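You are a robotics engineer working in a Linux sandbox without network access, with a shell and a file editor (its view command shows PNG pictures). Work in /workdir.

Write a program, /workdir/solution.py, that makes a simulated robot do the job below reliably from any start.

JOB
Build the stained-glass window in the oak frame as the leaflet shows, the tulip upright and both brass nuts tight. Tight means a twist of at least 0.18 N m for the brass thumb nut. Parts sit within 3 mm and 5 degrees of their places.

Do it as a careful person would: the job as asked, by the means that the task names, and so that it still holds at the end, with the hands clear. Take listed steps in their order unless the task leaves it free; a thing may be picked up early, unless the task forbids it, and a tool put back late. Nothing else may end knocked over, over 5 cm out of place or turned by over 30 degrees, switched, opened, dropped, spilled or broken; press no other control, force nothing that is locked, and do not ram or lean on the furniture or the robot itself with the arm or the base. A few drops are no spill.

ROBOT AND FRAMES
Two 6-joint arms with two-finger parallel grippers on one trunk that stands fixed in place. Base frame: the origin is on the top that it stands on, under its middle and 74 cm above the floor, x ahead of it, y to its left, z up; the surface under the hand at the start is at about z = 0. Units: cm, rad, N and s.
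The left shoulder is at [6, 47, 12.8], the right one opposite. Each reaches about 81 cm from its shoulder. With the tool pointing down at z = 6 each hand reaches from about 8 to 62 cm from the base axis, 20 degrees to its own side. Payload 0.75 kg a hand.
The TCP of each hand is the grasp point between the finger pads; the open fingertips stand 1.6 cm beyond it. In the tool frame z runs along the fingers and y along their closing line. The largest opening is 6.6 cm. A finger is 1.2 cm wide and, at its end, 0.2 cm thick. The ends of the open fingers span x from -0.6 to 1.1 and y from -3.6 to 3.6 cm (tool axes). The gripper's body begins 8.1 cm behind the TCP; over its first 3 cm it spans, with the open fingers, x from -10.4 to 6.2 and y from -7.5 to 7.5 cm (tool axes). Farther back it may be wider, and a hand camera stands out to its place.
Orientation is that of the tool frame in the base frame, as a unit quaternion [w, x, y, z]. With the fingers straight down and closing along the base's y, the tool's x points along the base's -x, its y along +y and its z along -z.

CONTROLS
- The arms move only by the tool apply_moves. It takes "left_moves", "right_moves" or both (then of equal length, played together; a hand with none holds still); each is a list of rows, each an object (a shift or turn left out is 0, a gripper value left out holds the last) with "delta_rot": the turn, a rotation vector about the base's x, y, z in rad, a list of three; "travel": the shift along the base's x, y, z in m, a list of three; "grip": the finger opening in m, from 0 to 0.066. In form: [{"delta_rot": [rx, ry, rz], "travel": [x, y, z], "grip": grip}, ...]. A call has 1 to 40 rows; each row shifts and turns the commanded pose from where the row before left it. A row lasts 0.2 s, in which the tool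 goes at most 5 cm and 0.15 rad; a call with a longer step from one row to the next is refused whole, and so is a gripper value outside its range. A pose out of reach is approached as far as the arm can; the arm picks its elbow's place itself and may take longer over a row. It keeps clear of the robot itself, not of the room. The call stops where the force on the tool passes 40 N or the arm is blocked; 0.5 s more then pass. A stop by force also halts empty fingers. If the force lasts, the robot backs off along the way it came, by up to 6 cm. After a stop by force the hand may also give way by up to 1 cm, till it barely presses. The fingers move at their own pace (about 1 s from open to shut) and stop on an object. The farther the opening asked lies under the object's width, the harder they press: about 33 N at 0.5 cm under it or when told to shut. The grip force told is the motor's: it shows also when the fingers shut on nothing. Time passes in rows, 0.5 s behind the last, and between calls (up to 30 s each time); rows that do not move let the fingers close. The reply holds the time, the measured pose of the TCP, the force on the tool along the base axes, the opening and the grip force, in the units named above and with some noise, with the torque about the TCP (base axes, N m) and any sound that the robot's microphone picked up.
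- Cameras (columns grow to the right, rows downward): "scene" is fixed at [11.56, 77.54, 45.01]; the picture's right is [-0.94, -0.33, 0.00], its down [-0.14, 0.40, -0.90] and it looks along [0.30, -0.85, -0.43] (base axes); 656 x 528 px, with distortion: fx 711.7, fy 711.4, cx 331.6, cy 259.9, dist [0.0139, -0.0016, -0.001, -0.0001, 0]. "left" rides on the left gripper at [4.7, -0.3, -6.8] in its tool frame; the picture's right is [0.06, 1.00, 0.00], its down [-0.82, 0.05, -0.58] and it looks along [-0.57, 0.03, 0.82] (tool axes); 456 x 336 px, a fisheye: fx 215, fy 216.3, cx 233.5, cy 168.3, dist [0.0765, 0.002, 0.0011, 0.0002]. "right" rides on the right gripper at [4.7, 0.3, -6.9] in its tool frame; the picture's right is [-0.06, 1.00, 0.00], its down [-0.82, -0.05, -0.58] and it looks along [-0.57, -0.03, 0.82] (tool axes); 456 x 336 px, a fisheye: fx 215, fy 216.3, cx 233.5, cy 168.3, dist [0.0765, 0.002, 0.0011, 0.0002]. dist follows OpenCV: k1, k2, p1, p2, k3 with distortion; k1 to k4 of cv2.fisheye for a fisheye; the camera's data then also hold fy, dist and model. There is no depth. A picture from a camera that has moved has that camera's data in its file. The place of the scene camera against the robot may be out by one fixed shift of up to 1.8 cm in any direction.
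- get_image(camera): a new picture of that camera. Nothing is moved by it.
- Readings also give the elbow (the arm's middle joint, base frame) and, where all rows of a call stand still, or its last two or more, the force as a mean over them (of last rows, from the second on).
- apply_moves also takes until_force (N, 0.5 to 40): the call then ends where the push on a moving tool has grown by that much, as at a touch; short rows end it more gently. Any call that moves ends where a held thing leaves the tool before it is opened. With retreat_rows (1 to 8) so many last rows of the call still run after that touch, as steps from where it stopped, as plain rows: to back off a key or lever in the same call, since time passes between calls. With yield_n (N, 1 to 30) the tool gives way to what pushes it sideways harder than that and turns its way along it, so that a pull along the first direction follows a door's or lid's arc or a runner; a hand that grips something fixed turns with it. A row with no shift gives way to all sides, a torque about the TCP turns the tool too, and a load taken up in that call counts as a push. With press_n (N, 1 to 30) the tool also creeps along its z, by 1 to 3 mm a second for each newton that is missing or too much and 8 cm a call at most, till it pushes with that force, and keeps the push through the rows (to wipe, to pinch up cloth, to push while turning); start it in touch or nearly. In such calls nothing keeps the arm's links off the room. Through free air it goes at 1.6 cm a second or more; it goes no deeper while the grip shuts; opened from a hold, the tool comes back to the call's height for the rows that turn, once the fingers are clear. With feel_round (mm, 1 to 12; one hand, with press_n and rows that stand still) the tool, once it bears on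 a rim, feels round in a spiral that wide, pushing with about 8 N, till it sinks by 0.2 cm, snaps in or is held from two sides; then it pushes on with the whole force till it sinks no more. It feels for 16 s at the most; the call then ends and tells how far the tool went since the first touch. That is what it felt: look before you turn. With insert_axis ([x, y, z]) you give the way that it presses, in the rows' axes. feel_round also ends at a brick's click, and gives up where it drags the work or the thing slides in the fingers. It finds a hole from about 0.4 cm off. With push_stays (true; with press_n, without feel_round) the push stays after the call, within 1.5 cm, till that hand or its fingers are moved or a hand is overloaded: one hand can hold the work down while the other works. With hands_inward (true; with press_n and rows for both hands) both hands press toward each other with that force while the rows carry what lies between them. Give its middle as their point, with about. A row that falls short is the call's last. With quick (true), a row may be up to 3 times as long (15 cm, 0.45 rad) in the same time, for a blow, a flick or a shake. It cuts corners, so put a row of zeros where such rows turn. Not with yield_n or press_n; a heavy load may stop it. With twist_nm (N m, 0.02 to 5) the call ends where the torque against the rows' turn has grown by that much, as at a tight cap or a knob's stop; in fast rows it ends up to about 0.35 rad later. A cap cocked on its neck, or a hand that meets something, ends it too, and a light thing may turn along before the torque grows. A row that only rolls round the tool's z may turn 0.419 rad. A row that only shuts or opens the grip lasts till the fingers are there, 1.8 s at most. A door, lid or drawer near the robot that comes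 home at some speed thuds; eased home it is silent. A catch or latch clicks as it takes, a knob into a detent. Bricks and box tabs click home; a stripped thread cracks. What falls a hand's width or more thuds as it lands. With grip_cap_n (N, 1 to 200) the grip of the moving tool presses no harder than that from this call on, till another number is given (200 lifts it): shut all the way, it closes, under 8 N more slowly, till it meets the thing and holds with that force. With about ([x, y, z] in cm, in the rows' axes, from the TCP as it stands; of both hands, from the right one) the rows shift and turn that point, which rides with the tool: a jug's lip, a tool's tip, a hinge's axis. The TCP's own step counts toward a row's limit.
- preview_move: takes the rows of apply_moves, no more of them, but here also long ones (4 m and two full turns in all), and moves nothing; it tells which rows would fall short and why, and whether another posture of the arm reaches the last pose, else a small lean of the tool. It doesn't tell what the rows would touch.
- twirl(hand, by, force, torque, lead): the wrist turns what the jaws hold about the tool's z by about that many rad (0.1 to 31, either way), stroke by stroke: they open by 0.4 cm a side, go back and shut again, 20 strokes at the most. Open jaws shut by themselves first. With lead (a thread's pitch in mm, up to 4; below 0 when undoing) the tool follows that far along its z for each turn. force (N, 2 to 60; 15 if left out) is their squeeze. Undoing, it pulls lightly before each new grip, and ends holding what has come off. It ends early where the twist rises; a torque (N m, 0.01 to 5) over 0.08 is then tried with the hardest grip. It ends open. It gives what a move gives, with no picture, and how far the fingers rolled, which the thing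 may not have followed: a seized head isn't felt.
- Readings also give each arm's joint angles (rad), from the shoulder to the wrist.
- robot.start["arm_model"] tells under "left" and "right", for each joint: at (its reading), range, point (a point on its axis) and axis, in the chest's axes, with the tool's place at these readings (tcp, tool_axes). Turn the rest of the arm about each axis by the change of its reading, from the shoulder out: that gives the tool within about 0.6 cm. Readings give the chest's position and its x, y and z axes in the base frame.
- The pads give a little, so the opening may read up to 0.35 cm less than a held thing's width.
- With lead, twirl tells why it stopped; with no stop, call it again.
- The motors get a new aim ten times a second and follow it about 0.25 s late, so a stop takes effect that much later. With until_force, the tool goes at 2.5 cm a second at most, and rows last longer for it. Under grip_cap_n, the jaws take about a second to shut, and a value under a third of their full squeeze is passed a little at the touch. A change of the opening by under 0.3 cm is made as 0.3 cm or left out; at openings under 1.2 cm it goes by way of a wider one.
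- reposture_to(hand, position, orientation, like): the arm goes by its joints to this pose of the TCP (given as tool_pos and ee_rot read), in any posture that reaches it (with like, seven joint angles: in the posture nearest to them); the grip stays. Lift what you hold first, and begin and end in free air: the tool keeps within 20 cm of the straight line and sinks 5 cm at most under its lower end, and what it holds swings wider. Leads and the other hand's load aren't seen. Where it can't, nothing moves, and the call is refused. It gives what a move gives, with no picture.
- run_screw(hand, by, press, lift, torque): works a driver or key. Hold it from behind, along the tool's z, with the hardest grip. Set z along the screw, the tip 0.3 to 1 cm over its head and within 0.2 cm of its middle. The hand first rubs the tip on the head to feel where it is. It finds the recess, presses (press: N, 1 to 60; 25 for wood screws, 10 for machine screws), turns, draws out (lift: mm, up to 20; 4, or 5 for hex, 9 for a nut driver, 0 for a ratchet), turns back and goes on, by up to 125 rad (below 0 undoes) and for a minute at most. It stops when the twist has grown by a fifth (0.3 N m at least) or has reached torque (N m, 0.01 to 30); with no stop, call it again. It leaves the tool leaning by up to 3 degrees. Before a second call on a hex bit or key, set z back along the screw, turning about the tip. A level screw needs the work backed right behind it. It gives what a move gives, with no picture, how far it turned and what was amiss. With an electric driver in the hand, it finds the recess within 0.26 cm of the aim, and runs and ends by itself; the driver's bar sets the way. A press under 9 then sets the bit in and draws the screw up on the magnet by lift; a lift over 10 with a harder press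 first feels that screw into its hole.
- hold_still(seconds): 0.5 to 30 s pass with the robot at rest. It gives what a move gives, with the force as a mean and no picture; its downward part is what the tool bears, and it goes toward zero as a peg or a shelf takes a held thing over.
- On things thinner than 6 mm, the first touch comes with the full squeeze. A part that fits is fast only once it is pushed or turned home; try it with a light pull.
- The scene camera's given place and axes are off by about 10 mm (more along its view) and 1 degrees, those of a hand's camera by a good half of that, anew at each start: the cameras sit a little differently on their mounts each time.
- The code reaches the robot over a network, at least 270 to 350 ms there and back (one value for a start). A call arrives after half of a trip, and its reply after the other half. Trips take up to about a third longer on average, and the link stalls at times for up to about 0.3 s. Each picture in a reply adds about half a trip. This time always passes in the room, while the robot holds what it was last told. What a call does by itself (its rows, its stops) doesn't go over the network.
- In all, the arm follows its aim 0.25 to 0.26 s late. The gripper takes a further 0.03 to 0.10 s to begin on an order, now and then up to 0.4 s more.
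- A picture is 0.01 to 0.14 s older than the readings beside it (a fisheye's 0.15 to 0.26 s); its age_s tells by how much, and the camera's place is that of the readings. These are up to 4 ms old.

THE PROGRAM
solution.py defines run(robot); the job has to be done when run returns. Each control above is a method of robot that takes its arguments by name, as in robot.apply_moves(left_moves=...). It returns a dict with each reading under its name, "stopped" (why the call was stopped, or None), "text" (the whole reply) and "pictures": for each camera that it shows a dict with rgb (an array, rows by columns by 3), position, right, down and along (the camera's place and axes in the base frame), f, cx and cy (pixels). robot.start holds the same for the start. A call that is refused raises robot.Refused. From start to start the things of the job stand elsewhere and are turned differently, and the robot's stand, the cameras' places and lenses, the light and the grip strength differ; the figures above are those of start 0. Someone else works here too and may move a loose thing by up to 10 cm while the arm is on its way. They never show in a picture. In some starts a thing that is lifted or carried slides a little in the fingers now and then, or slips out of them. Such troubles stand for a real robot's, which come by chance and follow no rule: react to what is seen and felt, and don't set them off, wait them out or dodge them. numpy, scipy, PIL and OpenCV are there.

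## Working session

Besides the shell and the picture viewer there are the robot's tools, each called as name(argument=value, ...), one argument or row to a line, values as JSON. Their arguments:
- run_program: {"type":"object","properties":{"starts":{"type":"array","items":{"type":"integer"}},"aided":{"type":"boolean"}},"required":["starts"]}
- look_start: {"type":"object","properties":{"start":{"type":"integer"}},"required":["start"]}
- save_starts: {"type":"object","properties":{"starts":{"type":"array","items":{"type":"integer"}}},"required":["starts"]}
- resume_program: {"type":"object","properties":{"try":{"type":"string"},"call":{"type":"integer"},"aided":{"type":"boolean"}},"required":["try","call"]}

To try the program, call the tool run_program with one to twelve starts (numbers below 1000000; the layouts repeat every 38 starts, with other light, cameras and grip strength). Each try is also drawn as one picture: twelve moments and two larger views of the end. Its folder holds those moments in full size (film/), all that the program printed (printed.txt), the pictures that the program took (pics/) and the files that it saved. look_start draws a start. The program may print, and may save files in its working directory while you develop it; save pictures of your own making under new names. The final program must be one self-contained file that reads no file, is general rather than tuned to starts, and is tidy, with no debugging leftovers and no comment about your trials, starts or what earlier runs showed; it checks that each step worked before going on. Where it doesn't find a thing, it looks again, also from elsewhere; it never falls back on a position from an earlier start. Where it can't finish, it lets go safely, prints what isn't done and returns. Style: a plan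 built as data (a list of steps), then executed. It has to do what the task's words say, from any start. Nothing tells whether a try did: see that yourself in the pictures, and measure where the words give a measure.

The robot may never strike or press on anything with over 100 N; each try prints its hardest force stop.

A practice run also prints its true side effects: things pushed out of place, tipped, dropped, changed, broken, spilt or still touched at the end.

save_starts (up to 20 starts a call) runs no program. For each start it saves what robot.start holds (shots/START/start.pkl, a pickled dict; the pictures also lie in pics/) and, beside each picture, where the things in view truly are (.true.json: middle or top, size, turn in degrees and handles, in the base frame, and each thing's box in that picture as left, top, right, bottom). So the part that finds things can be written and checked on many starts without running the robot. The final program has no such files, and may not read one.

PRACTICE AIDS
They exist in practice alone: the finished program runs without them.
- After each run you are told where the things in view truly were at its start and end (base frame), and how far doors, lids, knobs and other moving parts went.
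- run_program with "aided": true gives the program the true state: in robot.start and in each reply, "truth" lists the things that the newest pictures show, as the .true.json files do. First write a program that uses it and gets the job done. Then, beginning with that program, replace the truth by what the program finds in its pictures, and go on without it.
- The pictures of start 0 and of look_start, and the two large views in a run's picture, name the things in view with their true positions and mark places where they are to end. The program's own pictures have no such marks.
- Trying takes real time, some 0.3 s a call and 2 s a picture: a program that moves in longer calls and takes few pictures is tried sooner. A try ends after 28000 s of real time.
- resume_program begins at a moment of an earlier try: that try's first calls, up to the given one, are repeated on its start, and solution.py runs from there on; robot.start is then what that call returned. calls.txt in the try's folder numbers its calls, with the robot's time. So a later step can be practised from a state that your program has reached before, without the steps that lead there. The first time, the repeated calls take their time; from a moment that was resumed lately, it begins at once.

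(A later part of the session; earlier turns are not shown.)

```bash
cd /workdir && cat src/35_kinds.py src/40_world.py src/45_clear.py
```

```text
# ---------------------------------------------------------------- the things of the job

# A thing rests in one of a few ways. Each gives its pose against the middle of its footprint, the
# footprint's length, width and height, how far the pose may be off that, and how rare it is.
Rest = namedtuple('Rest', 'place footprint doubt rarity', defaults=(0.0,))
# A grip is the tool's pose against the thing, the width between the fingers, how poor the hold is,
# and whether the thing may be seated with it.
Grip = namedtuple('Grip', 'tool width cost places')
# The twins of a kind are the turns that leave its shape as it is.
Kind = namedtuple('Kind', 'name shape material rests twins grips', defaults=((), ()))
FALLEN = 0.06
PAD = np.array([0.35, 0.0, 0.9])
FLAT, LOOSE = spread(0.9, 0.9, 0.01, 0.03, 0.03, 3.5), spread(0.6, 0.4, 0.4, 4, 2.5, 2.5)
STAYED, NUDGED = spread(0.01, 0.01, 0, 0, 0, 0.03), spread(0.8, 0.8, 0, 0, 0, 3)
BOTH_WAYS = np.eye(4), turn(Z, np.pi)
LYING = turn(Y, np.pi / 2) @ turn(Z, np.pi / 2)


def grips(closing, along, width, spots, leans, depth=np.inf, places=True):
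    """Grips on spots of (x, y, z, cost) that close along one axis and come along another, leaned about the first.

    The fingertips go no farther along the second axis than `depth`.
    """
    result = []
    for (*spot, cost), lean, y in itertools.product(spots, leans, (closing, -closing)):
        z = carry(turn(closing, lean * DEG), along)
        axes = np.stack([np.cross(y, z), y, z], 1)
        tool = pose(axes, spot - axes @ PAD)
        too_deep = (carry(tool, fingertips(0.0)) @ along).max() - depth
        result.append(Grip(shift(*-along * max(too_deep, 0)) @ tool, width, cost, places))
    return result


def fingertips(*openings):
    """The corners of the fingertips, first those of one finger and then the other's."""
    return np.array([(x, side * opening / 2, FINGERTIP) for side in (-1, 1) for opening in openings for x in (-0.3, 0.97)])


def half_turns(middle):
    return [shift(z=middle) @ turn(axis, np.pi) @ shift(z=-middle) for axis in (0 * X, X, Y, Z)]


FRAME = Kind('oak frame', Shape(frame_solids()), OAK, [Rest(np.eye(4), (26.0, 8.6, BASE_TOP), FLAT)], BOTH_WAYS)
RACK = Kind('pane rack', Shape(rack_solids()), PLY, [Rest(np.eye(4), (16.0, 22.0, BOARD_TOP), FLAT)], BOTH_WAYS)
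BOARD = Kind('strip board', Shape(board_solids()), PLY, [Rest(way, (16.0, 25.0, BOARD_TOP), FLAT) for way in BOTH_WAYS])
STANDS = FRAME, RACK, BOARD
LEAFLET = Kind('leaflet', Shape(leaflet_solids(), 0.4), PAPER, [])
RAIL = Kind(
    'top rail', Shape(rail_solids()), OAK,
    [Rest(place, (23.6, 2.4, 1.6), LOOSE, rarity) for place, rarity in [
        (shift(z=RAIL_LIP + 0.1), 0.0), *[(way @ shift(y=0.2, z=0.9) @ turn(X, 22 * DEG), 0.02) for way in BOTH_WAYS],
        (shift(z=RAIL_HEIGHT) @ turn(X, np.pi), FALLEN),
        *[(way @ shift(y=0.45, z=1.2) @ turn(X, np.pi / 2), FALLEN) for way in BOTH_WAYS]]],
    BOTH_WAYS,
    grips(Y, -Z, 2.4, [(0, 0, 0.8, 0)], range(-40, 41, 10))
    + grips(Y, -Z, 2.4, [(3, 0, 0.8, 1)], range(-30, 41, 10))
    + grips(Y, -Z, 2.4, [(6, 0, 0.8, 3)], range(-30, 61, 10))
    + grips(Y, Z, 2.4, [(0, 0, 0.3, 1), (4, 0, 0.3, 2)], range(-30, 31, 15), places=False)
    + grips(Z, -Y, 1.9, [(0, 0.6, 0.45, 1), (4, 0.6, 0.45, 2)], range(-30, 31, 15), places=False))
NUT = Kind(
    'brass nut', Shape(nut_solids()), BRASS,
    [Rest(np.eye(4), (2.3, 2.3, 1.2), spread(0.4, 0.4, 0.2, 3, 3, 0.1))]
    + [Rest(turn(Z, angle * DEG) @ shift(-0.9, 0, 1.28) @ turn(Y, np.pi / 2), (2.3, 2.3, 1.2),
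            spread(0.5, 0.5, 0.2, 0.1, 5, 20), FALLEN) for angle in range(0, 360, 45)],
    [turn(Z, angle * DEG) for angle in range(0, 360, 15)],
    grips(Y, -Z, 2.56, [(0, 0, 0.85, 0)], range(0, 91, 10), -0.35))
SHORT = Kind(
    'short strip', Shape(short_solids()), LEAD,
    [Rest(shift(z=0.6), (5.6, 1.1, 0.8), spread(0.4, 0.3, 0.2, 3, 7, 5))],
    half_turns(0.0),
    grips(Y, -Z, 0.9, [(0, 0, 0.4, 0), (1.2, 0, 0.4, 1)], range(-50, 51, 10), 0.38)
    + grips(Z, -Y, 1.2, [(0, 0.2, 0, 1), (1.6, 0.2, 0, 0)], range(-45, 46, 15), 0.25, places=False)
    + grips(X, -Z, 6.0, [(0, 0, 0.1, 3)], range(0, 46, 15), 0.38, places=False))
LONG = Kind(
    'long strip', Shape(long_solids()), LEAD,
    [Rest(shift(z=0.45) @ LYING @ shift(z=-LONG_LENGTH / 2), (LONG_LENGTH, 1.2, 0.8), LOOSE, FALLEN)],
    half_turns(LONG_LENGTH / 2),
    grips(X, -Z, 1.2, [(0, 0, 9.2, 0), (0, 0, 12, 1), (0, 0, 15, 2)], range(50, 91, 10))
    + grips(X, -Z, 1.2, [(0, 0, 17.3, 3)], range(0, 91, 15))
    + grips(Y, -Z, 0.9, [(0, 0, 17.3, 3)], range(0, 91, 15)))
PANE = Kind(
    'pane', Shape(pane_solids()), STAINED,
    [Rest(shift(z=0.2) @ LYING @ shift(z=-PANE_HEIGHT / 2), (PANE_HEIGHT, PANE_WIDTH, 0.4), LOOSE, FALLEN)],
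    BOTH_WAYS,
    grips(Y, -Z, 0.4, [(0, 0, 6.8, 0), (1.3, 0, 6.8, 0.5)], range(-50, 51, 10))
    + grips(Y, -Z, 0.4, [(2.0, 0, 3.8, 0), (2.0, 0, 2.2, 0.5), (2.0, 0, 5.5, 0.5)], range(45, 106, 15), places=False)
    + grips(X, -Z, 6.0, [(0, 0, 6.2, 2), (0, 0, 4.5, 2)], range(30, 91, 15), places=False)
    + grips(X, -Z, 6.0, [(0, 0, 3.0, 2)], range(90, 136, 15), places=False))


# ---------------------------------------------------------------- what is known

class Body:
    """Something with a pose against its parent, or against the base, and six places in the filter."""

    def __init__(self, slot, kind=None):
        self.slot, self.kind, self.parent, self.place = slot, kind, None, np.eye(4)
        self.name, self.found, self.built = kind and kind.name, False, False
        self.missing, self.misses = False, 0

    def world(self):
        return self.parent.world() @ self.place if self.parent else self.place

    def known(self):
        return self.parent.known() if self.parent else self.found

    def middle(self):
        return carry(self.world(), self.kind.shape.middle)

    def slope(self, size):
        """The twist, in the base frame, that each entry of the filter gives it."""
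        result = self.parent.slope(size) if self.parent else np.zeros((6, size))
        result[:, self.slot] += adjoint(self.world())
        return result

    def correct(self, step):
        self.place = self.place @ twisted(step[self.slot])


class Arm(Body):
    """An arm. Its joints are off their readings by fixed amounts; `place` is the rest of the tool's error."""

    OFFSET_DOUBT = np.diag((np.array([0.6, 0.4, 0.4, 2.3, 2.0, 2.3]) * DEG) ** 2)
    REST_DOUBT = spread(0.13, 0.13, 0.13, 0.2, 0.2, 0.2)

    def __init__(self, world, side, start):
        super().__init__(world.allot(self.REST_DOUBT))
        self.side, self.offset_slot, self.offsets = side, world.allot(self.OFFSET_DOUBT), np.zeros(6)
        self.joints = solve_joints(side, tool_reading(side, start))
        self.command, self.opening = self.joints + slackness(side, self.joints)[0][0], start[side + '_grip_width']
        self.mount = invert(tool_reading(side, start)) @ camera_pose(start['pictures'][side])
        self.camera = Body(world.allot(spread(0.55, 0.55, 0.55, 0.5, 0.5, 0.5)))
        self.camera.parent, self.camera.place = self, self.mount
        self.load = self.grip = self.table = self.other = None
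        self.found = True

    def tool_at(self, joints):
        return tool_pose(self.side, joints + self.offsets) @ self.place

    def joints_for(self, tools):
        """The readings at which the tool truly has these poses."""
        return solve_joints(self.side, tools @ invert(self.place)) - self.offsets

    def world(self):
        return self.tool_at(self.joints)

    def slope(self, size):
        result = super().slope(size)
        result[:, self.offset_slot] = joint_twists(link_poses(self.side, self.joints + self.offsets)[0])
        return result

    def correct(self, step):
        super().correct(step)
        self.offsets = self.offsets + step[self.offset_slot]

    def shapes(self, joints=None):
        """Its links and its hand, for the other arm to see and to keep clear of."""
        links = link_poses(self.side, (self.joints if joints is None else joints) + self.offsets)[0]
        return [(UPPER_SHAPE, links[UPPER]), (FORE_SHAPE, links[FORE]),
                (hand_shape(round(self.opening, 1)), links[TOOL] @ self.place)]


class World:
    """The arms and the things, with one covariance over the errors of them all."""

    def __init__(self, start):
        self.covariance, self.things = np.zeros((0, 0)), []
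        self.arms = left, right = [Arm(self, side, start) for side in SHOULDERS]
        left.other, right.other = right, left
        self.room = room_shapes() + UNSEEN_THINGS + UNSEEN_LEAFLET

    def parts(self):
        return self.things + self.arms + [arm.camera for arm in self.arms]

    def allot(self, covariance):
        self.covariance = block_diag(self.covariance, covariance)
        return slice(len(self.covariance) - 6, len(self.covariance))

    def add(self, kind, parent=None, place=np.eye(4), covariance=np.zeros((6, 6))):
        thing = Body(self.allot(covariance), kind)
        thing.parent, thing.place = parent, place
        self.things.append(thing)
        return thing

    def reset(self, thing, parent, place, covariance):
        """Sets a pose anew, forgetting what was known of it."""
        thing.parent, thing.place, thing.found, thing.missing = parent, place, True, False
        self.covariance[thing.slot], self.covariance[:, thing.slot] = 0, 0
        self.loosen(thing, covariance)

    def loosen(self, body, covariance):
        self.covariance[body.slot, body.slot] += covariance

    def slope(self, body, against=None):
        """How the filter's entries move a body against another, as a twist in its own frame."""
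        size = len(self.covariance)
        return adjoint(invert(body.world())) @ (body.slope(size) - (against.slope(size) if against else 0))

    def doubt(self, body, against=None):
        slope = self.slope(body, against)
        return slope @ self.covariance @ slope.T

    def attach(self, thing, parent):
        """Gives a thing another parent where it is."""
        change = np.eye(len(self.covariance))
        change[thing.slot] = self.slope(thing, parent)
        self.covariance = change @ self.covariance @ change.T
        thing.place, thing.parent = (invert(parent.world()) if parent else np.eye(4)) @ thing.world(), parent

    def lose(self, thing):
        """Notes that a thing may lie anywhere below where it was."""
        self.attach(thing, None)
        thing.found, thing.missing = False, True

    def relabel(self, thing, twin):
        """Gives a thing other axes, which leave its shape where it is."""
        change = np.eye(len(self.covariance))
        change[thing.slot, thing.slot] = adjoint(invert(twin))
        thing.place, self.covariance = thing.place @ twin, change @ self.covariance @ change.T

    def arm_moved(self, arm, joints):
        """Takes a new reading; the farther the arm went, the less its last error tells."""
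        way = norm(joints - arm.joints)
        kept = np.exp(-way / 6 - (way / 0.8) ** 2)
        arm.joints, arm.place = joints, twisted(kept * twist_of(arm.place))
        self.covariance[arm.slot] *= kept
        self.covariance[:, arm.slot] *= kept
        self.loosen(arm, (1 - kept ** 2) * arm.REST_DOUBT)

    def learn(self, body, camera, seen):
        """Takes in a fit of a body that a camera has seen."""
        relative, total = invert(camera.world()) @ seen.place, np.zeros(len(self.covariance))
        for _ in range(3):
            slope = self.slope(body, camera)
            link = self.covariance @ slope.T
            gain = link @ np.linalg.inv(np.eye(6) + seen.information @ (slope @ link + MODEL_DOUBT))
            miss = twist_of(invert(body.world()) @ camera.world() @ relative) + slope @ total
            step = gain @ (seen.information @ miss + seen.pull) - total
            total += step
            for part in self.parts():
                part.correct(step)
            if np.abs(step).max() < 0.005:
                break
        self.covariance -= gain @ seen.information @ link.T
        self.covariance = (self.covariance + self.covariance.T) / 2

    def save(self):
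        return self.covariance.copy(), [(part, dict(vars(part))) for part in self.parts()]

    def restore(self, state):
        self.covariance = state[0].copy()
        for part, values in state[1]:
            vars(part).update(values)

    def shapes(self, without=()):
        return [(thing.kind.shape, thing.world()) for thing in self.things if thing.known() and thing not in without]

    def obstacles(self, arm):
        return self.room + self.shapes([arm.load]) + arm.other.shapes()


# ---------------------------------------------------------------- keeping clear

UPPER_SHAPE = Shape([box(3.0, 4.5, (0, 25), BLACK), box((-3.0, 9.0), 6.5, (25, 33.5), BLACK)], 1.0)
FORE_SHAPE = Shape([box(3.2, 4.8, (-3, 20), BLACK), box(3.5, 3.8, (20, 33.5), BLACK)], 1.0)
ARM_BALLS = ((UPPER, [(0, 0, 17), (1.5, -3.3, 29.5), (1.5, 3.3, 29.5)], 5.2),
             (FORE, [(0, 0, z) for z in range(0, 31, 5)], 5.6))
ARM_RADII = np.concatenate([[radius] * len(centres) for _, centres, radius in ARM_BALLS])


def fixed_shapes(*solids):
    return [(Shape([solid], 20.0), np.eye(4)) for solid in solids]


TRUNK = [(Shape([lathe([(5.5, 0), (5.5, 90)], BLACK, sides=12)], 1.0), np.eye(4))] + [
    (Shape([lathe([(10.5, 0), (10.5, 8), (8.5, 16)], BLACK, sides=12)], 1.0), shift(*at[:2])) for at in SHOULDERS.values()]
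UNSEEN_THINGS = fixed_shapes(box((12, 80), (-35, 45), (0, 22.5), ANY))
UNSEEN_LEAFLET = fixed_shapes(box((48, 80), (-15, 45), (0, 27), ANY))


def room_shapes(side_wall=-60.0, front_wall=66.0, neighbour=42.0):
    """The table, the two walls, the next kit on the table and the robot's trunk."""
    return fixed_shapes(box(200, 200, (-50, 0), TABLE), box(200, (side_wall - 50, side_wall), 200, ANY),
                        box((front_wall, front_wall + 50), 200, 200, ANY),
                        box((20, 80), (neighbour, 90), (0, 17), ANY)) + TRUNK


def separation(moving, places, fixed, cap):
    """The gap between two shapes, for many poses of the first in the frame of the second."""
    gaps = fixed.gaps(carry(places, moving.corners), cap)
    centres = carry(places, moving.middle[None])[:, 0]
    reach = np.ptp(centres, axis=0) / 2 + norm(moving.half) + cap
    rim = fixed.rim[(np.abs(fixed.rim - (centres.min(0) + centres.max(0)) / 2) < reach).all(1)]
    return np.minimum(gaps, moving.gaps(carry(invert(places), rim), cap)) if len(rim) else gaps


def shape_clearance(moving, places, obstacles, cap):
    """The gap between a shape and the obstacles, for many poses of it, up to `cap`."""
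    gaps, centres = np.full(len(places), float(cap)), carry(places, moving.middle[None])[:, 0]
    for shape, place in obstacles:
        back = invert(place)
        near = (shape.rough_distance(carry(back, centres)) < norm(moving.half) + cap) & (gaps > -0.3)
        if near.any():
            gaps[near] = np.minimum(gaps[near], separation(moving, back @ places[near], shape, cap))
    return gaps


def clearance(arm, joints, obstacles, opening=None, load=None, cap=3.0):
    """The gap between an arm and the obstacles for rows of readings; `load` is a shape and its pose in the hand."""
    links = link_poses(arm.side, joints + arm.offsets)
    balls = np.concatenate([carry(links[:, link], np.array(centres, float)) for link, centres, _ in ARM_BALLS], 1)
    tools, hand = links[:, TOOL] @ arm.place, hand_shape(round(arm.opening if opening is None else opening, 1))
    gaps = shape_clearance(hand, tools, obstacles, cap)
    if load:
        gaps = np.minimum(gaps, shape_clearance(load[0], tools @ load[1], obstacles, cap))
    for shape, place in obstacles:
        if norm(place[:2, 3] - SHOULDERS[arm.side][:2]) > 0.01:
            gaps = np.minimum(gaps, shape.gaps(carry(invert(place), balls), cap, ARM_RADII))
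    return gaps


JOINT_REACH = np.array([50.0, 45.0, 40.0, 22.0, 24.0, 12.0])


def way_between(a, b):
    """Roughly how far, in cm, the hand goes between two sets of joint angles."""
    return norm((a - b) * JOINT_REACH)


def find_path(arm, goal, obstacles, load=None, margin=2.5):
    """Joint angles that lead from the arm's posture to the goal, clear of the obstacles; or None."""
    ends = np.array([arm.joints, goal])
    end_gaps = clearance(arm, ends, obstacles, load=load, cap=margin)
    low, high = joint_limits(arm.side)

    def free_part(a, b):
        """The points from a toward b, as far as they are clear."""
        points = np.linspace(a, b, int(way_between(a, b) / 2.0) + 2)[1:]
        need = np.minimum(margin, (end_gaps - 0.2 + 0.12 * way_between(points[:, None], ends)).min(1))
        for first in range(0, len(points), 24):
            part = slice(first, first + 24)
            blocked = clearance(arm, points[part], obstacles, load=load, cap=margin) < need[part] - 1e-6
            if blocked.any():
                return points[:first + blocked.argmax()], False
        return points, True

    def grow(tree, toward):
        nearest = min(tree, key=lambda branch: way_between(branch[-1], toward))
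        points, whole = free_part(nearest[-1], toward)
        if len(points) > 1 or whole:
            tree += [nearest + [point] for point in points[::-1][0 if whole else 1::8][::-1]]
        return whole

    def straighten(path):
        for _ in range(10):
            dense = np.concatenate([np.linspace(a, b, 4, endpoint=False) for a, b in zip(path, path[1:])] + [path[-1:]])
            i, j = np.sort(RANDOM.integers(len(dense), size=2))
            if j // 4 > i // 4 and j % 4 + (j // 4 - i // 4 - 1) and free_part(dense[i], dense[j])[1]:
                path = path[:(i + 3) // 4] + [dense[i], dense[j]] + path[j // 4 + 1:]
        return path

    if free_part(*ends)[1]:
        return list(ends)
    trees = [[ends[0]]], [[ends[1]]]
    for tree, end in zip(trees, ends):
        tool = arm.tool_at(end)
        for way in (-tool[:3, 2], Z):
            for distance in (4, 8, 13):
                grow(tree, arm.joints_for(shift(*way * distance) @ tool).clip(low, high))
    for attempt in range(150):
        side, wide = attempt % 2, min(0.1 + attempt / 60, 1.0)
        sample = ends[side] + RANDOM.uniform(0, wide) * (ends[1 - side] - ends[side])
        sample += RANDOM.uniform(0.1, 0.9) * np.array([0, -0.8, 0, 0, -0.2, 0]) + RANDOM.normal(0, 0.7 * wide, 6)
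        count = len(trees[side])
        grow(trees[side], sample.clip(low, high))
        if len(trees[side]) > count and grow(trees[1 - side], trees[side][-1][-1]):
            return straighten(trees[0][-1] + trees[1][-1][-2::-1])
    return None
```

```bash
cd /workdir && cat src/50_motion.py src/55_eyes.py
```

```text
# ---------------------------------------------------------------- moving

EMPTY = 0.12


def paced(side, points, step, spin):
    """Points along a dense path of joint angles, one for each row, that start and end gently."""
    tools = link_poses(side, points)[:, TOOL]
    turns = norm(Rotation.from_matrix(tools[1:, :3, :3] @ tools[:-1, :3, :3].swapaxes(1, 2)).as_rotvec())
    effort = np.max([norm(np.diff(tools[:, :3, 3], axis=0)) / step, turns / spin,
                     np.abs(np.diff(points, axis=0)).max(1) / (1.5 * spin)], 0)
    effort = np.r_[0, np.cumsum(effort + 1e-9)]
    speeds = np.r_[0.25, 0.65, np.ones(max(0, int(np.ceil(effort[-1] - 1.8)))), 0.65, 0.25]
    marks = np.cumsum(speeds) / speeds.sum() * effort[-1]
    return np.array([np.interp(marks, effort, column) for column in points.T]).T


def straight(arm, start, end, count=12):
    """The readings along the straight way between two poses of the tool."""
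    return arm.joints_for(np.array([blend(start, end, share) for share in np.linspace(0, 1, count)]))


class Driver:
    """Moves the arms, and makes up for their sag and for the friction in their joints."""

    def __init__(self, robot, world):
        self.robot, self.world, self.stop = robot, world, None

    def take(self, reply):
        for arm in self.world.arms:
            self.world.arm_moved(arm, solve_joints(arm.side, tool_reading(arm.side, reply)))
            arm.opening = reply[arm.side + '_grip_width']
        return reply

    def check_loads(self):
        for arm in self.world.arms:
            if arm.load and arm.opening < EMPTY:
                thing, arm.load = arm.load, None
                self.world.lose(thing)
                raise Trouble(f'the {thing.name} has slipped out of the fingers')

    def play(self, arm, rows, **options):
        """Plays rows, and tells whether they ran to their end."""
        for first in range(0, len(rows), 40):
            try:
                reply = self.take(self.robot.apply_moves(**{arm.side + '_moves': rows[first:first + 40]}, **options))
            except self.robot.Refused as refusal:
                arm.command = arm.joints + slackness(arm.side, arm.joints)[0][0]
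                raise Trouble(f'a move was refused: {refusal}')
            self.stop = reply['stopped'] or ('out of reach' if 'out of reach' in reply['text'] else None)
            if self.stop:
                if arm.load:
                    self.take(self.robot.hold_still(seconds=0.6))
                arm.command = arm.joints + slackness(arm.side, arm.joints)[0][0]
            self.check_loads()
            if self.stop:
                return False
        return True

    def command(self, arm, commands, **options):
        tools = link_poses(arm.side, np.r_[[arm.command], commands])[:, TOOL]
        steps = np.diff(np.round(tools[:, :3, 3] - tools[0, :3, 3], 2), axis=0) / 100
        rows = [{'travel': list(step), 'delta_rot': list(twist_of(b @ invert(a))[3:])}
                for step, a, b in zip(steps, tools, tools[1:])] + [{}, {}]
        arm.command = commands[-1].copy()
        return self.play(arm, rows, **options)

    def follow(self, arm, joints, touching=False, **options):
        """Leads the readings through these rows of joint angles."""
        start, lead, commands = arm.joints, np.zeros(6), []
        for a, b, sag, friction in zip(np.r_[[start], joints], joints, *slackness(arm.side, joints)):
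            lead = np.clip(lead + (b - a) / 0.0015, -1, 1)
            commands.append(b + sag + friction * lead)
        whole = self.command(arm, np.array(commands), **options)
        if whole and not touching:
            self.anchor(arm, lead * (np.abs(lead) == 1) * (np.abs(joints - start).max(0) > 0.004))
        return whole

    def anchor(self, arm, turned):
        """Corrects what is thought to be commanded by where the joints came to rest, given how they last turned."""
        (sag,), (friction,) = slackness(arm.side, arm.joints)
        arm.command += 0.7 * np.abs(turned) * (arm.joints + sag + friction * turned - arm.command)
        arm.command = arm.command.clip(arm.joints + sag - 1.3 * friction, arm.joints + sag + 1.3 * friction)

    def glide(self, arm, target, step=1.2, **options):
        """Moves the tool straight to a pose."""
        points = straight(arm, arm.world(), target)
        if joint_room(arm.side, points).min() < -0.06:
            raise Trouble('a pose is out of reach')
        return self.follow(arm, paced(arm.side, within_limits(arm.side, points), step, 0.06 * step), **options)

    def settle(self, arm, target, onward, **options):
        """Brings the tool to a pose such that every joint arrives turning as it will on the way onward."""
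        goal = arm.joints_for(target)
        way = arm.joints_for(shift(*onward) @ target) - goal
        if joint_room(arm.side, goal) < -0.03 or np.abs(goal - arm.joints).max() > 1.0:
            raise Trouble('a pose is out of reach')
        before = goal - np.where(way < 0, -1, 1) * np.maximum(np.abs(way), 0.005)
        legs = [paced(arm.side, np.linspace(a, b, 12), 1.2, 0.07) for a, b in ((arm.joints, before), (before, goal))]
        return self.follow(arm, np.concatenate(legs), **options)

    def travel(self, arm, goal):
        """Brings an arm to these readings, round whatever is in the way."""
        load = arm.load and (arm.load.kind.shape, arm.load.place)
        for margin in (2.5, 1.8, 1.2):
            path = find_path(arm, within_limits(arm.side, goal), self.world.obstacles(arm), load, margin)
            if path is None:
                continue
            legs = [paced(arm.side, np.linspace(a, b, 30), 1.5 * margin, 0.12) for a, b in zip(path, path[1:])]
            if self.follow(arm, np.concatenate(legs)):
                return
        raise Trouble(f'the {arm.side} arm finds no way')

    def park(self, arm):
        outward = np.sign(SHOULDERS[arm.side][1])
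        goal = solve_joints(arm.side, shift(30, 42 * outward, 33) @ turn(Z, -0.3 * outward) @ turn(Y, np.pi - 0.3))
        if way_between(arm.joints, goal) > 6:
            self.travel(arm, goal)

    def grip(self, arm, opening):
        if opening == 0 or abs(opening - arm.opening) > 0.1:
            self.play(arm, [{'grip': opening / 100}, {}])


# ---------------------------------------------------------------- looking

class Ground:
    """The table from above, put together from several views, at some height over whatever things rest on."""

    CORNER, SIZE = np.array([-8.0, -76.0]), np.array([82.0, 136.0])

    def __init__(self, views, scene, height, material, cell):
        self.cell = cell
        grid = self.CORNER + cell * np.indices((self.SIZE / cell).astype(int)[::-1])[::-1].transpose(1, 2, 0)
        points = np.dstack([grid, support_height(scene, grid.reshape(-1, 2)).reshape(grid.shape[:2]) + height])
        total, self.weight = np.zeros((*grid.shape[:2], 4), np.float32), np.full(grid.shape[:2], 1e-6, np.float32)
        for view in views:
            pixels, sight = view.pixels(points), norm(points - view.pose[:3, 3])
            coarse = 4.0 * np.indices(view.size[::-1] // 4)[::-1].reshape(2, -1).T
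            depth = view.cast(view.rays(coarse), view.robot_parts + scene)[0].reshape(view.size[::-1] // 4)
            free = look_up(cv2.erode(depth.astype(np.float32), np.ones((3, 3))), pixels / 4) > sight - 4
            weight = (view.shows(pixels) & free) * (view.pose[2, 3] / sight) ** 2 * (30 / sight) ** 3
            total += weight[..., None] * look_up(np.dstack([view.colours(), view.materials(0)[material]]), pixels)
            self.weight += weight
        total /= self.weight[..., None]
        self.seen, self.points = self.weight > 0.01, points
        self.suits = np.where(self.seen, total[..., 3] / 255, 0.3).astype(np.float32)
        slopes = gradients(cv2.GaussianBlur(total[..., :3] * np.float32((3, 2, 1)), (0, 0), 0.8))
        inside = cv2.erode(self.seen.astype(np.uint8), np.ones((5, 5)))
        self.edges = [inside * part / (slopes[0] + slopes[2] + 0.05 ** 2) for part in slopes]

    def matches(self, length, width, count, wanted):
        """The poses at which a rectangle of the material suits it best, with their marks."""
        rim = min(0.6 + 0.15 * width, 2.0)
        reach = int((np.hypot(length, width) / 2 + 2 * rim) / self.cell)
        y, x = self.cell * (np.indices((2 * reach + 1,) * 2) - reach)
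        angles = np.arange(0, np.pi, np.clip(0.7 * width / length, 3 * DEG, 6 * DEG if length > 3 else 45 * DEG))
        best, heading = np.full(self.suits.shape, -1, np.float32), np.zeros(self.suits.shape)
        for angle in angles:
            cos, sin = np.cos(angle), np.sin(angle)
            u, v = np.abs(cos * x + sin * y) - length / 2, np.abs(cos * y - sin * x) - width / 2
            out = np.maximum(u, v)
            inside, ring, band = out < 0, (out > 0.3 * rim) & (out < 1.3 * rim), np.exp(-(out / (0.35 * rim)) ** 2)
            nx, ny = np.where(u > v, cos, -sin), np.where(u > v, sin, cos)
            kernels = [inside / inside.sum() - 0.6 * ring / ring.sum()]
            kernels += [0.8 * band / band.sum() * part for part in (nx * nx - 0.3, 2 * nx * ny, ny * ny - 0.3)]
            marks = sum(cv2.filter2D(layer, -1, kernel.astype(np.float32))
                        for layer, kernel in zip([self.suits] + self.edges, kernels))
            heading[marks > best] = angle
            best = np.maximum(best, marks)
        best[~wanted(self.points)] = -1
        for _ in range(count):
            at = np.unravel_index(best.argmax(), best.shape)
            yield best[at], shift(*self.points[at][:2]) @ turn(Z, heading[at])
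            best[norm(self.points[..., :2] - self.points[at][:2]) < 1.0 + 0.25 * length] = -1


def support_height(scene, spots):
    """The height of the table, or of the board or base on it, under these spots."""
    height = np.zeros(len(spots))
    for shape, place in scene:
        for kind in STANDS:
            if shape is kind.shape:
                length, width, top = kind.rests[0].footprint
                local = carry(invert(place), np.c_[spots, height])[:, :2]
                height[(np.abs(local) < (length / 2, width / 2)).all(1)] = top
    return height


def in_sight(eye, points, scene):
    """The share of the points that nothing hides from there."""
    rays, hidden = unit(points - eye), np.zeros(len(points), bool)
    for shape, place in scene:
        hidden[shape.cast(carry(invert(place), eye), rays @ place[:3, :3], norm(points - eye) - 1.5)[0]] = True
    return 1 - hidden.mean()


class Eyes:
    """Takes pictures and brings what they show into the filter."""

    def __init__(self, robot, world, driver):
        self.robot, self.world, self.driver = robot, world, driver

    def snap(self, arm, picture=None):
        picture = picture or self.robot.get_image(camera=arm.side)['pictures'][arm.side]
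        self.world.arm_moved(arm, solve_joints(arm.side, camera_pose(picture) @ invert(arm.mount)))
        arm.table = table_colour(picture['rgb'], arm.table)
        view = View(picture, arm.table)
        view.arm, view.joints, view.opening, view.other = arm, arm.joints, arm.opening, arm.other.shapes()
        return self.aim(view)

    def aim(self, view):
        """Gives a view the pose that is now thought right for it."""
        tool = view.arm.tool_at(view.joints)
        view.pose = tool @ view.arm.camera.place
        view.robot_parts = [(finger_shape(round(view.opening, 1)), tool)] + view.other + TRUNK
        return view

    @contextlib.contextmanager
    def back_at(self, view):
        """Lets the filter go back to the posture in which a view was taken."""
        now = view.arm.joints
        self.world.arm_moved(view.arm, view.joints)
        yield self.aim(view)
        self.world.arm_moved(view.arm, now)

    def measure_fingers(self, view):
        """Learns from the fingers' outline how the camera sits on its mount."""
        arm = view.arm
        with self.back_at(view):
            view.robot_parts = []
            seen = fit([view], finger_shape(round(view.opening, 2)), arm.world(), self.world.doubt(arm, arm.camera), [],
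                       lambda points: points[:, 2] > -2.3)
            if seen.quality > 0.6:
                self.world.learn(arm, arm.camera, seen._replace(information=seen.information / 3, pull=seen.pull / 3))
        return seen

    def measure(self, view, thing, enough=0.45):
        """Fits a thing to a view, and learns from that if it suits."""
        with self.back_at(view):
            seen = fit([view], thing.kind.shape, thing.world(), self.world.doubt(thing, view.arm.camera),
                       self.world.shapes([thing]))
            if seen.quality > enough and seen.amount > 6:
                self.world.learn(thing, view.arm.camera, seen)
        return seen

    def follow(self, view, thing, narrow, wide, enough=0.45):
        """Fits a thing that may have shifted by one of two covariances; the wider has to suit clearly better."""
        before = self.world.save()
        self.world.loosen(thing, narrow)
        seen = self.measure(view, thing, enough)
        if seen.quality < 0.72 and seen.amount > 6:
            kept, needed = self.world.save(), max(seen.quality + 0.08, enough + 0.1)
            self.world.restore(before)
            self.world.loosen(thing, wide)
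            other = self.measure(view, thing, needed)
            if other.quality > needed and other.amount > 6:
                return other
            self.world.restore(kept)
        return seen

    def shown(self, view, thing):
        """How much of a thing's edges a view should show."""
        return Outline(self.aim(view), thing.kind.shape, thing.world(), self.world.shapes([thing])).weight.sum()

    def best_views(self, views, thing, count):
        amounts = [self.shown(view, thing) for view in views]
        return [views[i] for i in np.argsort(amounts)[::-1][:count] if amounts[i] > 6]

    def try_out(self, thing, parent, place, covariance, views):
        """Supposes a thing to be about there. Gives how well the views bear that out, and the filter after them."""
        before = self.world.save()
        self.world.reset(thing, parent, place, covariance)
        fits = []
        for view in self.best_views(views, thing, 3):
            fits.append(self.measure(view, thing, 0.3))
            if fits[0].quality < 0.3:
                break
        quality = sum(seen.quality * seen.amount for seen in fits) / (sum(seen.amount for seen in fits) + 10)
        others = self.world.shapes([thing] + [other for other in self.world.things if other.parent is thing])
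        overlap = thing.kind.shape.overlap(thing.world(), others + TRUNK)
        after = self.world.save()
        self.world.restore(before)
        return quality - overlap, after

    def suppose(self, thing, place, views, rests, good=0.72):
        """Tries the ways in which a thing may rest about there; gives the best mark and the filter after it."""
        best = -1.0, None
        for rest in rests:
            to_thing = adjoint(invert(rest.place))
            quality, state = self.try_out(thing, None, place @ rest.place, to_thing @ rest.doubt @ to_thing.T, views)
            best = max(best, (quality - rest.rarity, state), key=lambda entry: entry[0])
            if best[0] > good:
                break
        return best

    def on_table(self, spots):
        """Which of these spots lie on the part of the table that belongs to the job."""
        inside = [shape.rough_distance(spots) > 1.0 for shape, _ in self.world.room[1:4]]
        inside += [norm(spots[..., :2] - at[:2]) > 10 for at in SHOULDERS.values()]
        return np.all(inside, 0) & (spots[..., 0] > -4) & (spots[..., 1] < 42)

    def candidates(self, kind, count, views, wanted, fallen):
        """Places where things of a kind may rest, the likeliest first: each with its mark and its ways of resting."""
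        scene, rests = self.world.shapes(), [rest for rest in kind.rests if fallen or rest.rarity < FALLEN]
        taken = [thing.middle()[:2] for thing in self.world.things if thing.kind is kind and thing.known()]
        length, width, height = rests[0].footprint
        ground = Ground(list(map(self.aim, views)), scene, height, kind.material, 0.25 if width < 3 else 0.5)
        highest = 0 if kind in STANDS else BASE_TOP if fallen and kind.material != OAK else BOARD_TOP
        for mark, place in ground.matches(length, width, count + 3, lambda spots: self.on_table(spots) & wanted(spots)):
            place[2, 3] = support_height(scene, place[None, :2, 3])[0]
            if place[2, 3] <= highest and all(norm(place[:2, 3] - spot) > 2 for spot in taken):
                yield mark, place, rests

    def find(self, things, views, wanted=lambda spots: True, fallen=False):
        """Looks for things of one kind in the views, and tells whether all were found."""
        for thing in things:
            thing.parent, thing.found = None, False
        spots = list(self.candidates(things[0].kind, len(things), views, wanted, fallen))
        for thing in things:
            best = 1.1, None, None
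            for number, (mark, place, rests) in enumerate(spots):
                if mark + 0.33 < best[0]:
                    break
                quality, state = self.suppose(thing, place, views, rests)
                if quality > 0.3 and mark + quality / 2 > best[0]:
                    best = mark + quality / 2, state, number
            if best[1] is None:
                return False
            self.world.restore(best[1])
            del spots[best[2]]
        return True

    def face_colours(self, pane, views):
        """The colours over a pane's face, and the heights at which they lie."""
        grid = np.array(list(itertools.product(np.linspace(-2.6, 2.6, 12), [0], np.linspace(1.4, 6.2, 14))))
        total, weight = np.zeros(grid.shape), np.zeros(len(grid))
        for view in map(self.aim, views):
            off_face = carry(invert(pane.world()), view.pose[:3, 3])[1]
            points = carry(pane.world(), grid + 0.2 * np.sign(off_face) * Y)
            pixels, sight = view.pixels(points), norm(points - view.pose[:3, 3])
            free = view.cast(view.rays(pixels), self.world.shapes() + view.robot_parts)[0] > sight - 0.3
            share = (free & view.shows(pixels)) * (abs(off_face) / sight ** 2) ** 3
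            total += share[:, None] * look_up(view.colours(), pixels[None])[0]
            weight += share
        return total[weight > 0, :2] / weight[weight > 0, None], grid[weight > 0, 2]

    def stances(self, arm, target, distance, rise, count=3000):
        """Random readings at which the camera shows a point above its fingers, and where it then stands."""
        heading, rise = RANDOM.uniform(0, 2 * np.pi, count), RANDOM.uniform(*rise, count) * DEG
        back = np.c_[np.cos(heading) * np.cos(rise), np.sin(heading) * np.cos(rise), np.sin(rise)]
        right = unit(np.cross(-back, Z))
        angles = np.c_[RANDOM.uniform(-np.pi, np.pi, count), RANDOM.uniform(-24, -14, count) * DEG]
        axes = np.stack([right, np.cross(-back, right), -back], -1) @ Rotation.from_euler('ZX', angles).as_matrix()
        places = target + back * RANDOM.uniform(*distance, (count, 1))
        joints = arm.joints_for(poses(axes, places) @ invert(arm.camera.place))
        usable = joint_room(arm.side, joints) > 0.1
        return joints[usable], places[usable]

    def go_to_see(self, arm, points, distance, rise, dislike, scene, earlier=(), keep_off=()):
        """Takes the camera to where it sees these points, if it can, and otherwise than in the earlier views.

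        `dislike` rates the directions from the points to the camera.
        """
        target = np.mean(points, 0)
        joints, places = self.stances(arm, target, distance, rise)
        backs = unit(places - target)
        cost = 0.5 * norm(places - target) + 0.08 * way_between(joints, arm.joints) + dislike(backs)
        cost += sum(30 * np.maximum(backs @ unit(view.pose[:3, 3] - target) - 0.6, 0) for view in earlier)
        order = np.argsort(cost)[:600]
        obstacles = self.world.obstacles(arm) + list(keep_off)
        scene = scene + TRUNK + arm.other.shapes()
        failures = 0
        for batch in np.array_split(order, 10):
            for index in batch[clearance(arm, joints[batch], obstacles) > 2.4] if len(batch) else ():
                if in_sight(places[index], points, scene) > 0.6:
                    try:
                        self.driver.travel(arm, joints[index])
                        return True
                    except Trouble:
                        failures += 1
                        if failures > 2:
                            return False
        return False

    def view_of(self, points, distance, rise, dislike, scene, earlier=()):
        """A view of these points by the nearest hand that gets to see them; or None."""
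        for arm in sorted(self.world.arms, key=lambda arm: norm(np.mean(points, 0) - SHOULDERS[arm.side])):
            if not arm.load:
                self.driver.park(arm.other)
                self.driver.grip(arm, WIDEST)
                if self.go_to_see(arm, points, distance, rise, dislike, scene, earlier):
                    return self.snap(arm)
        return None
```

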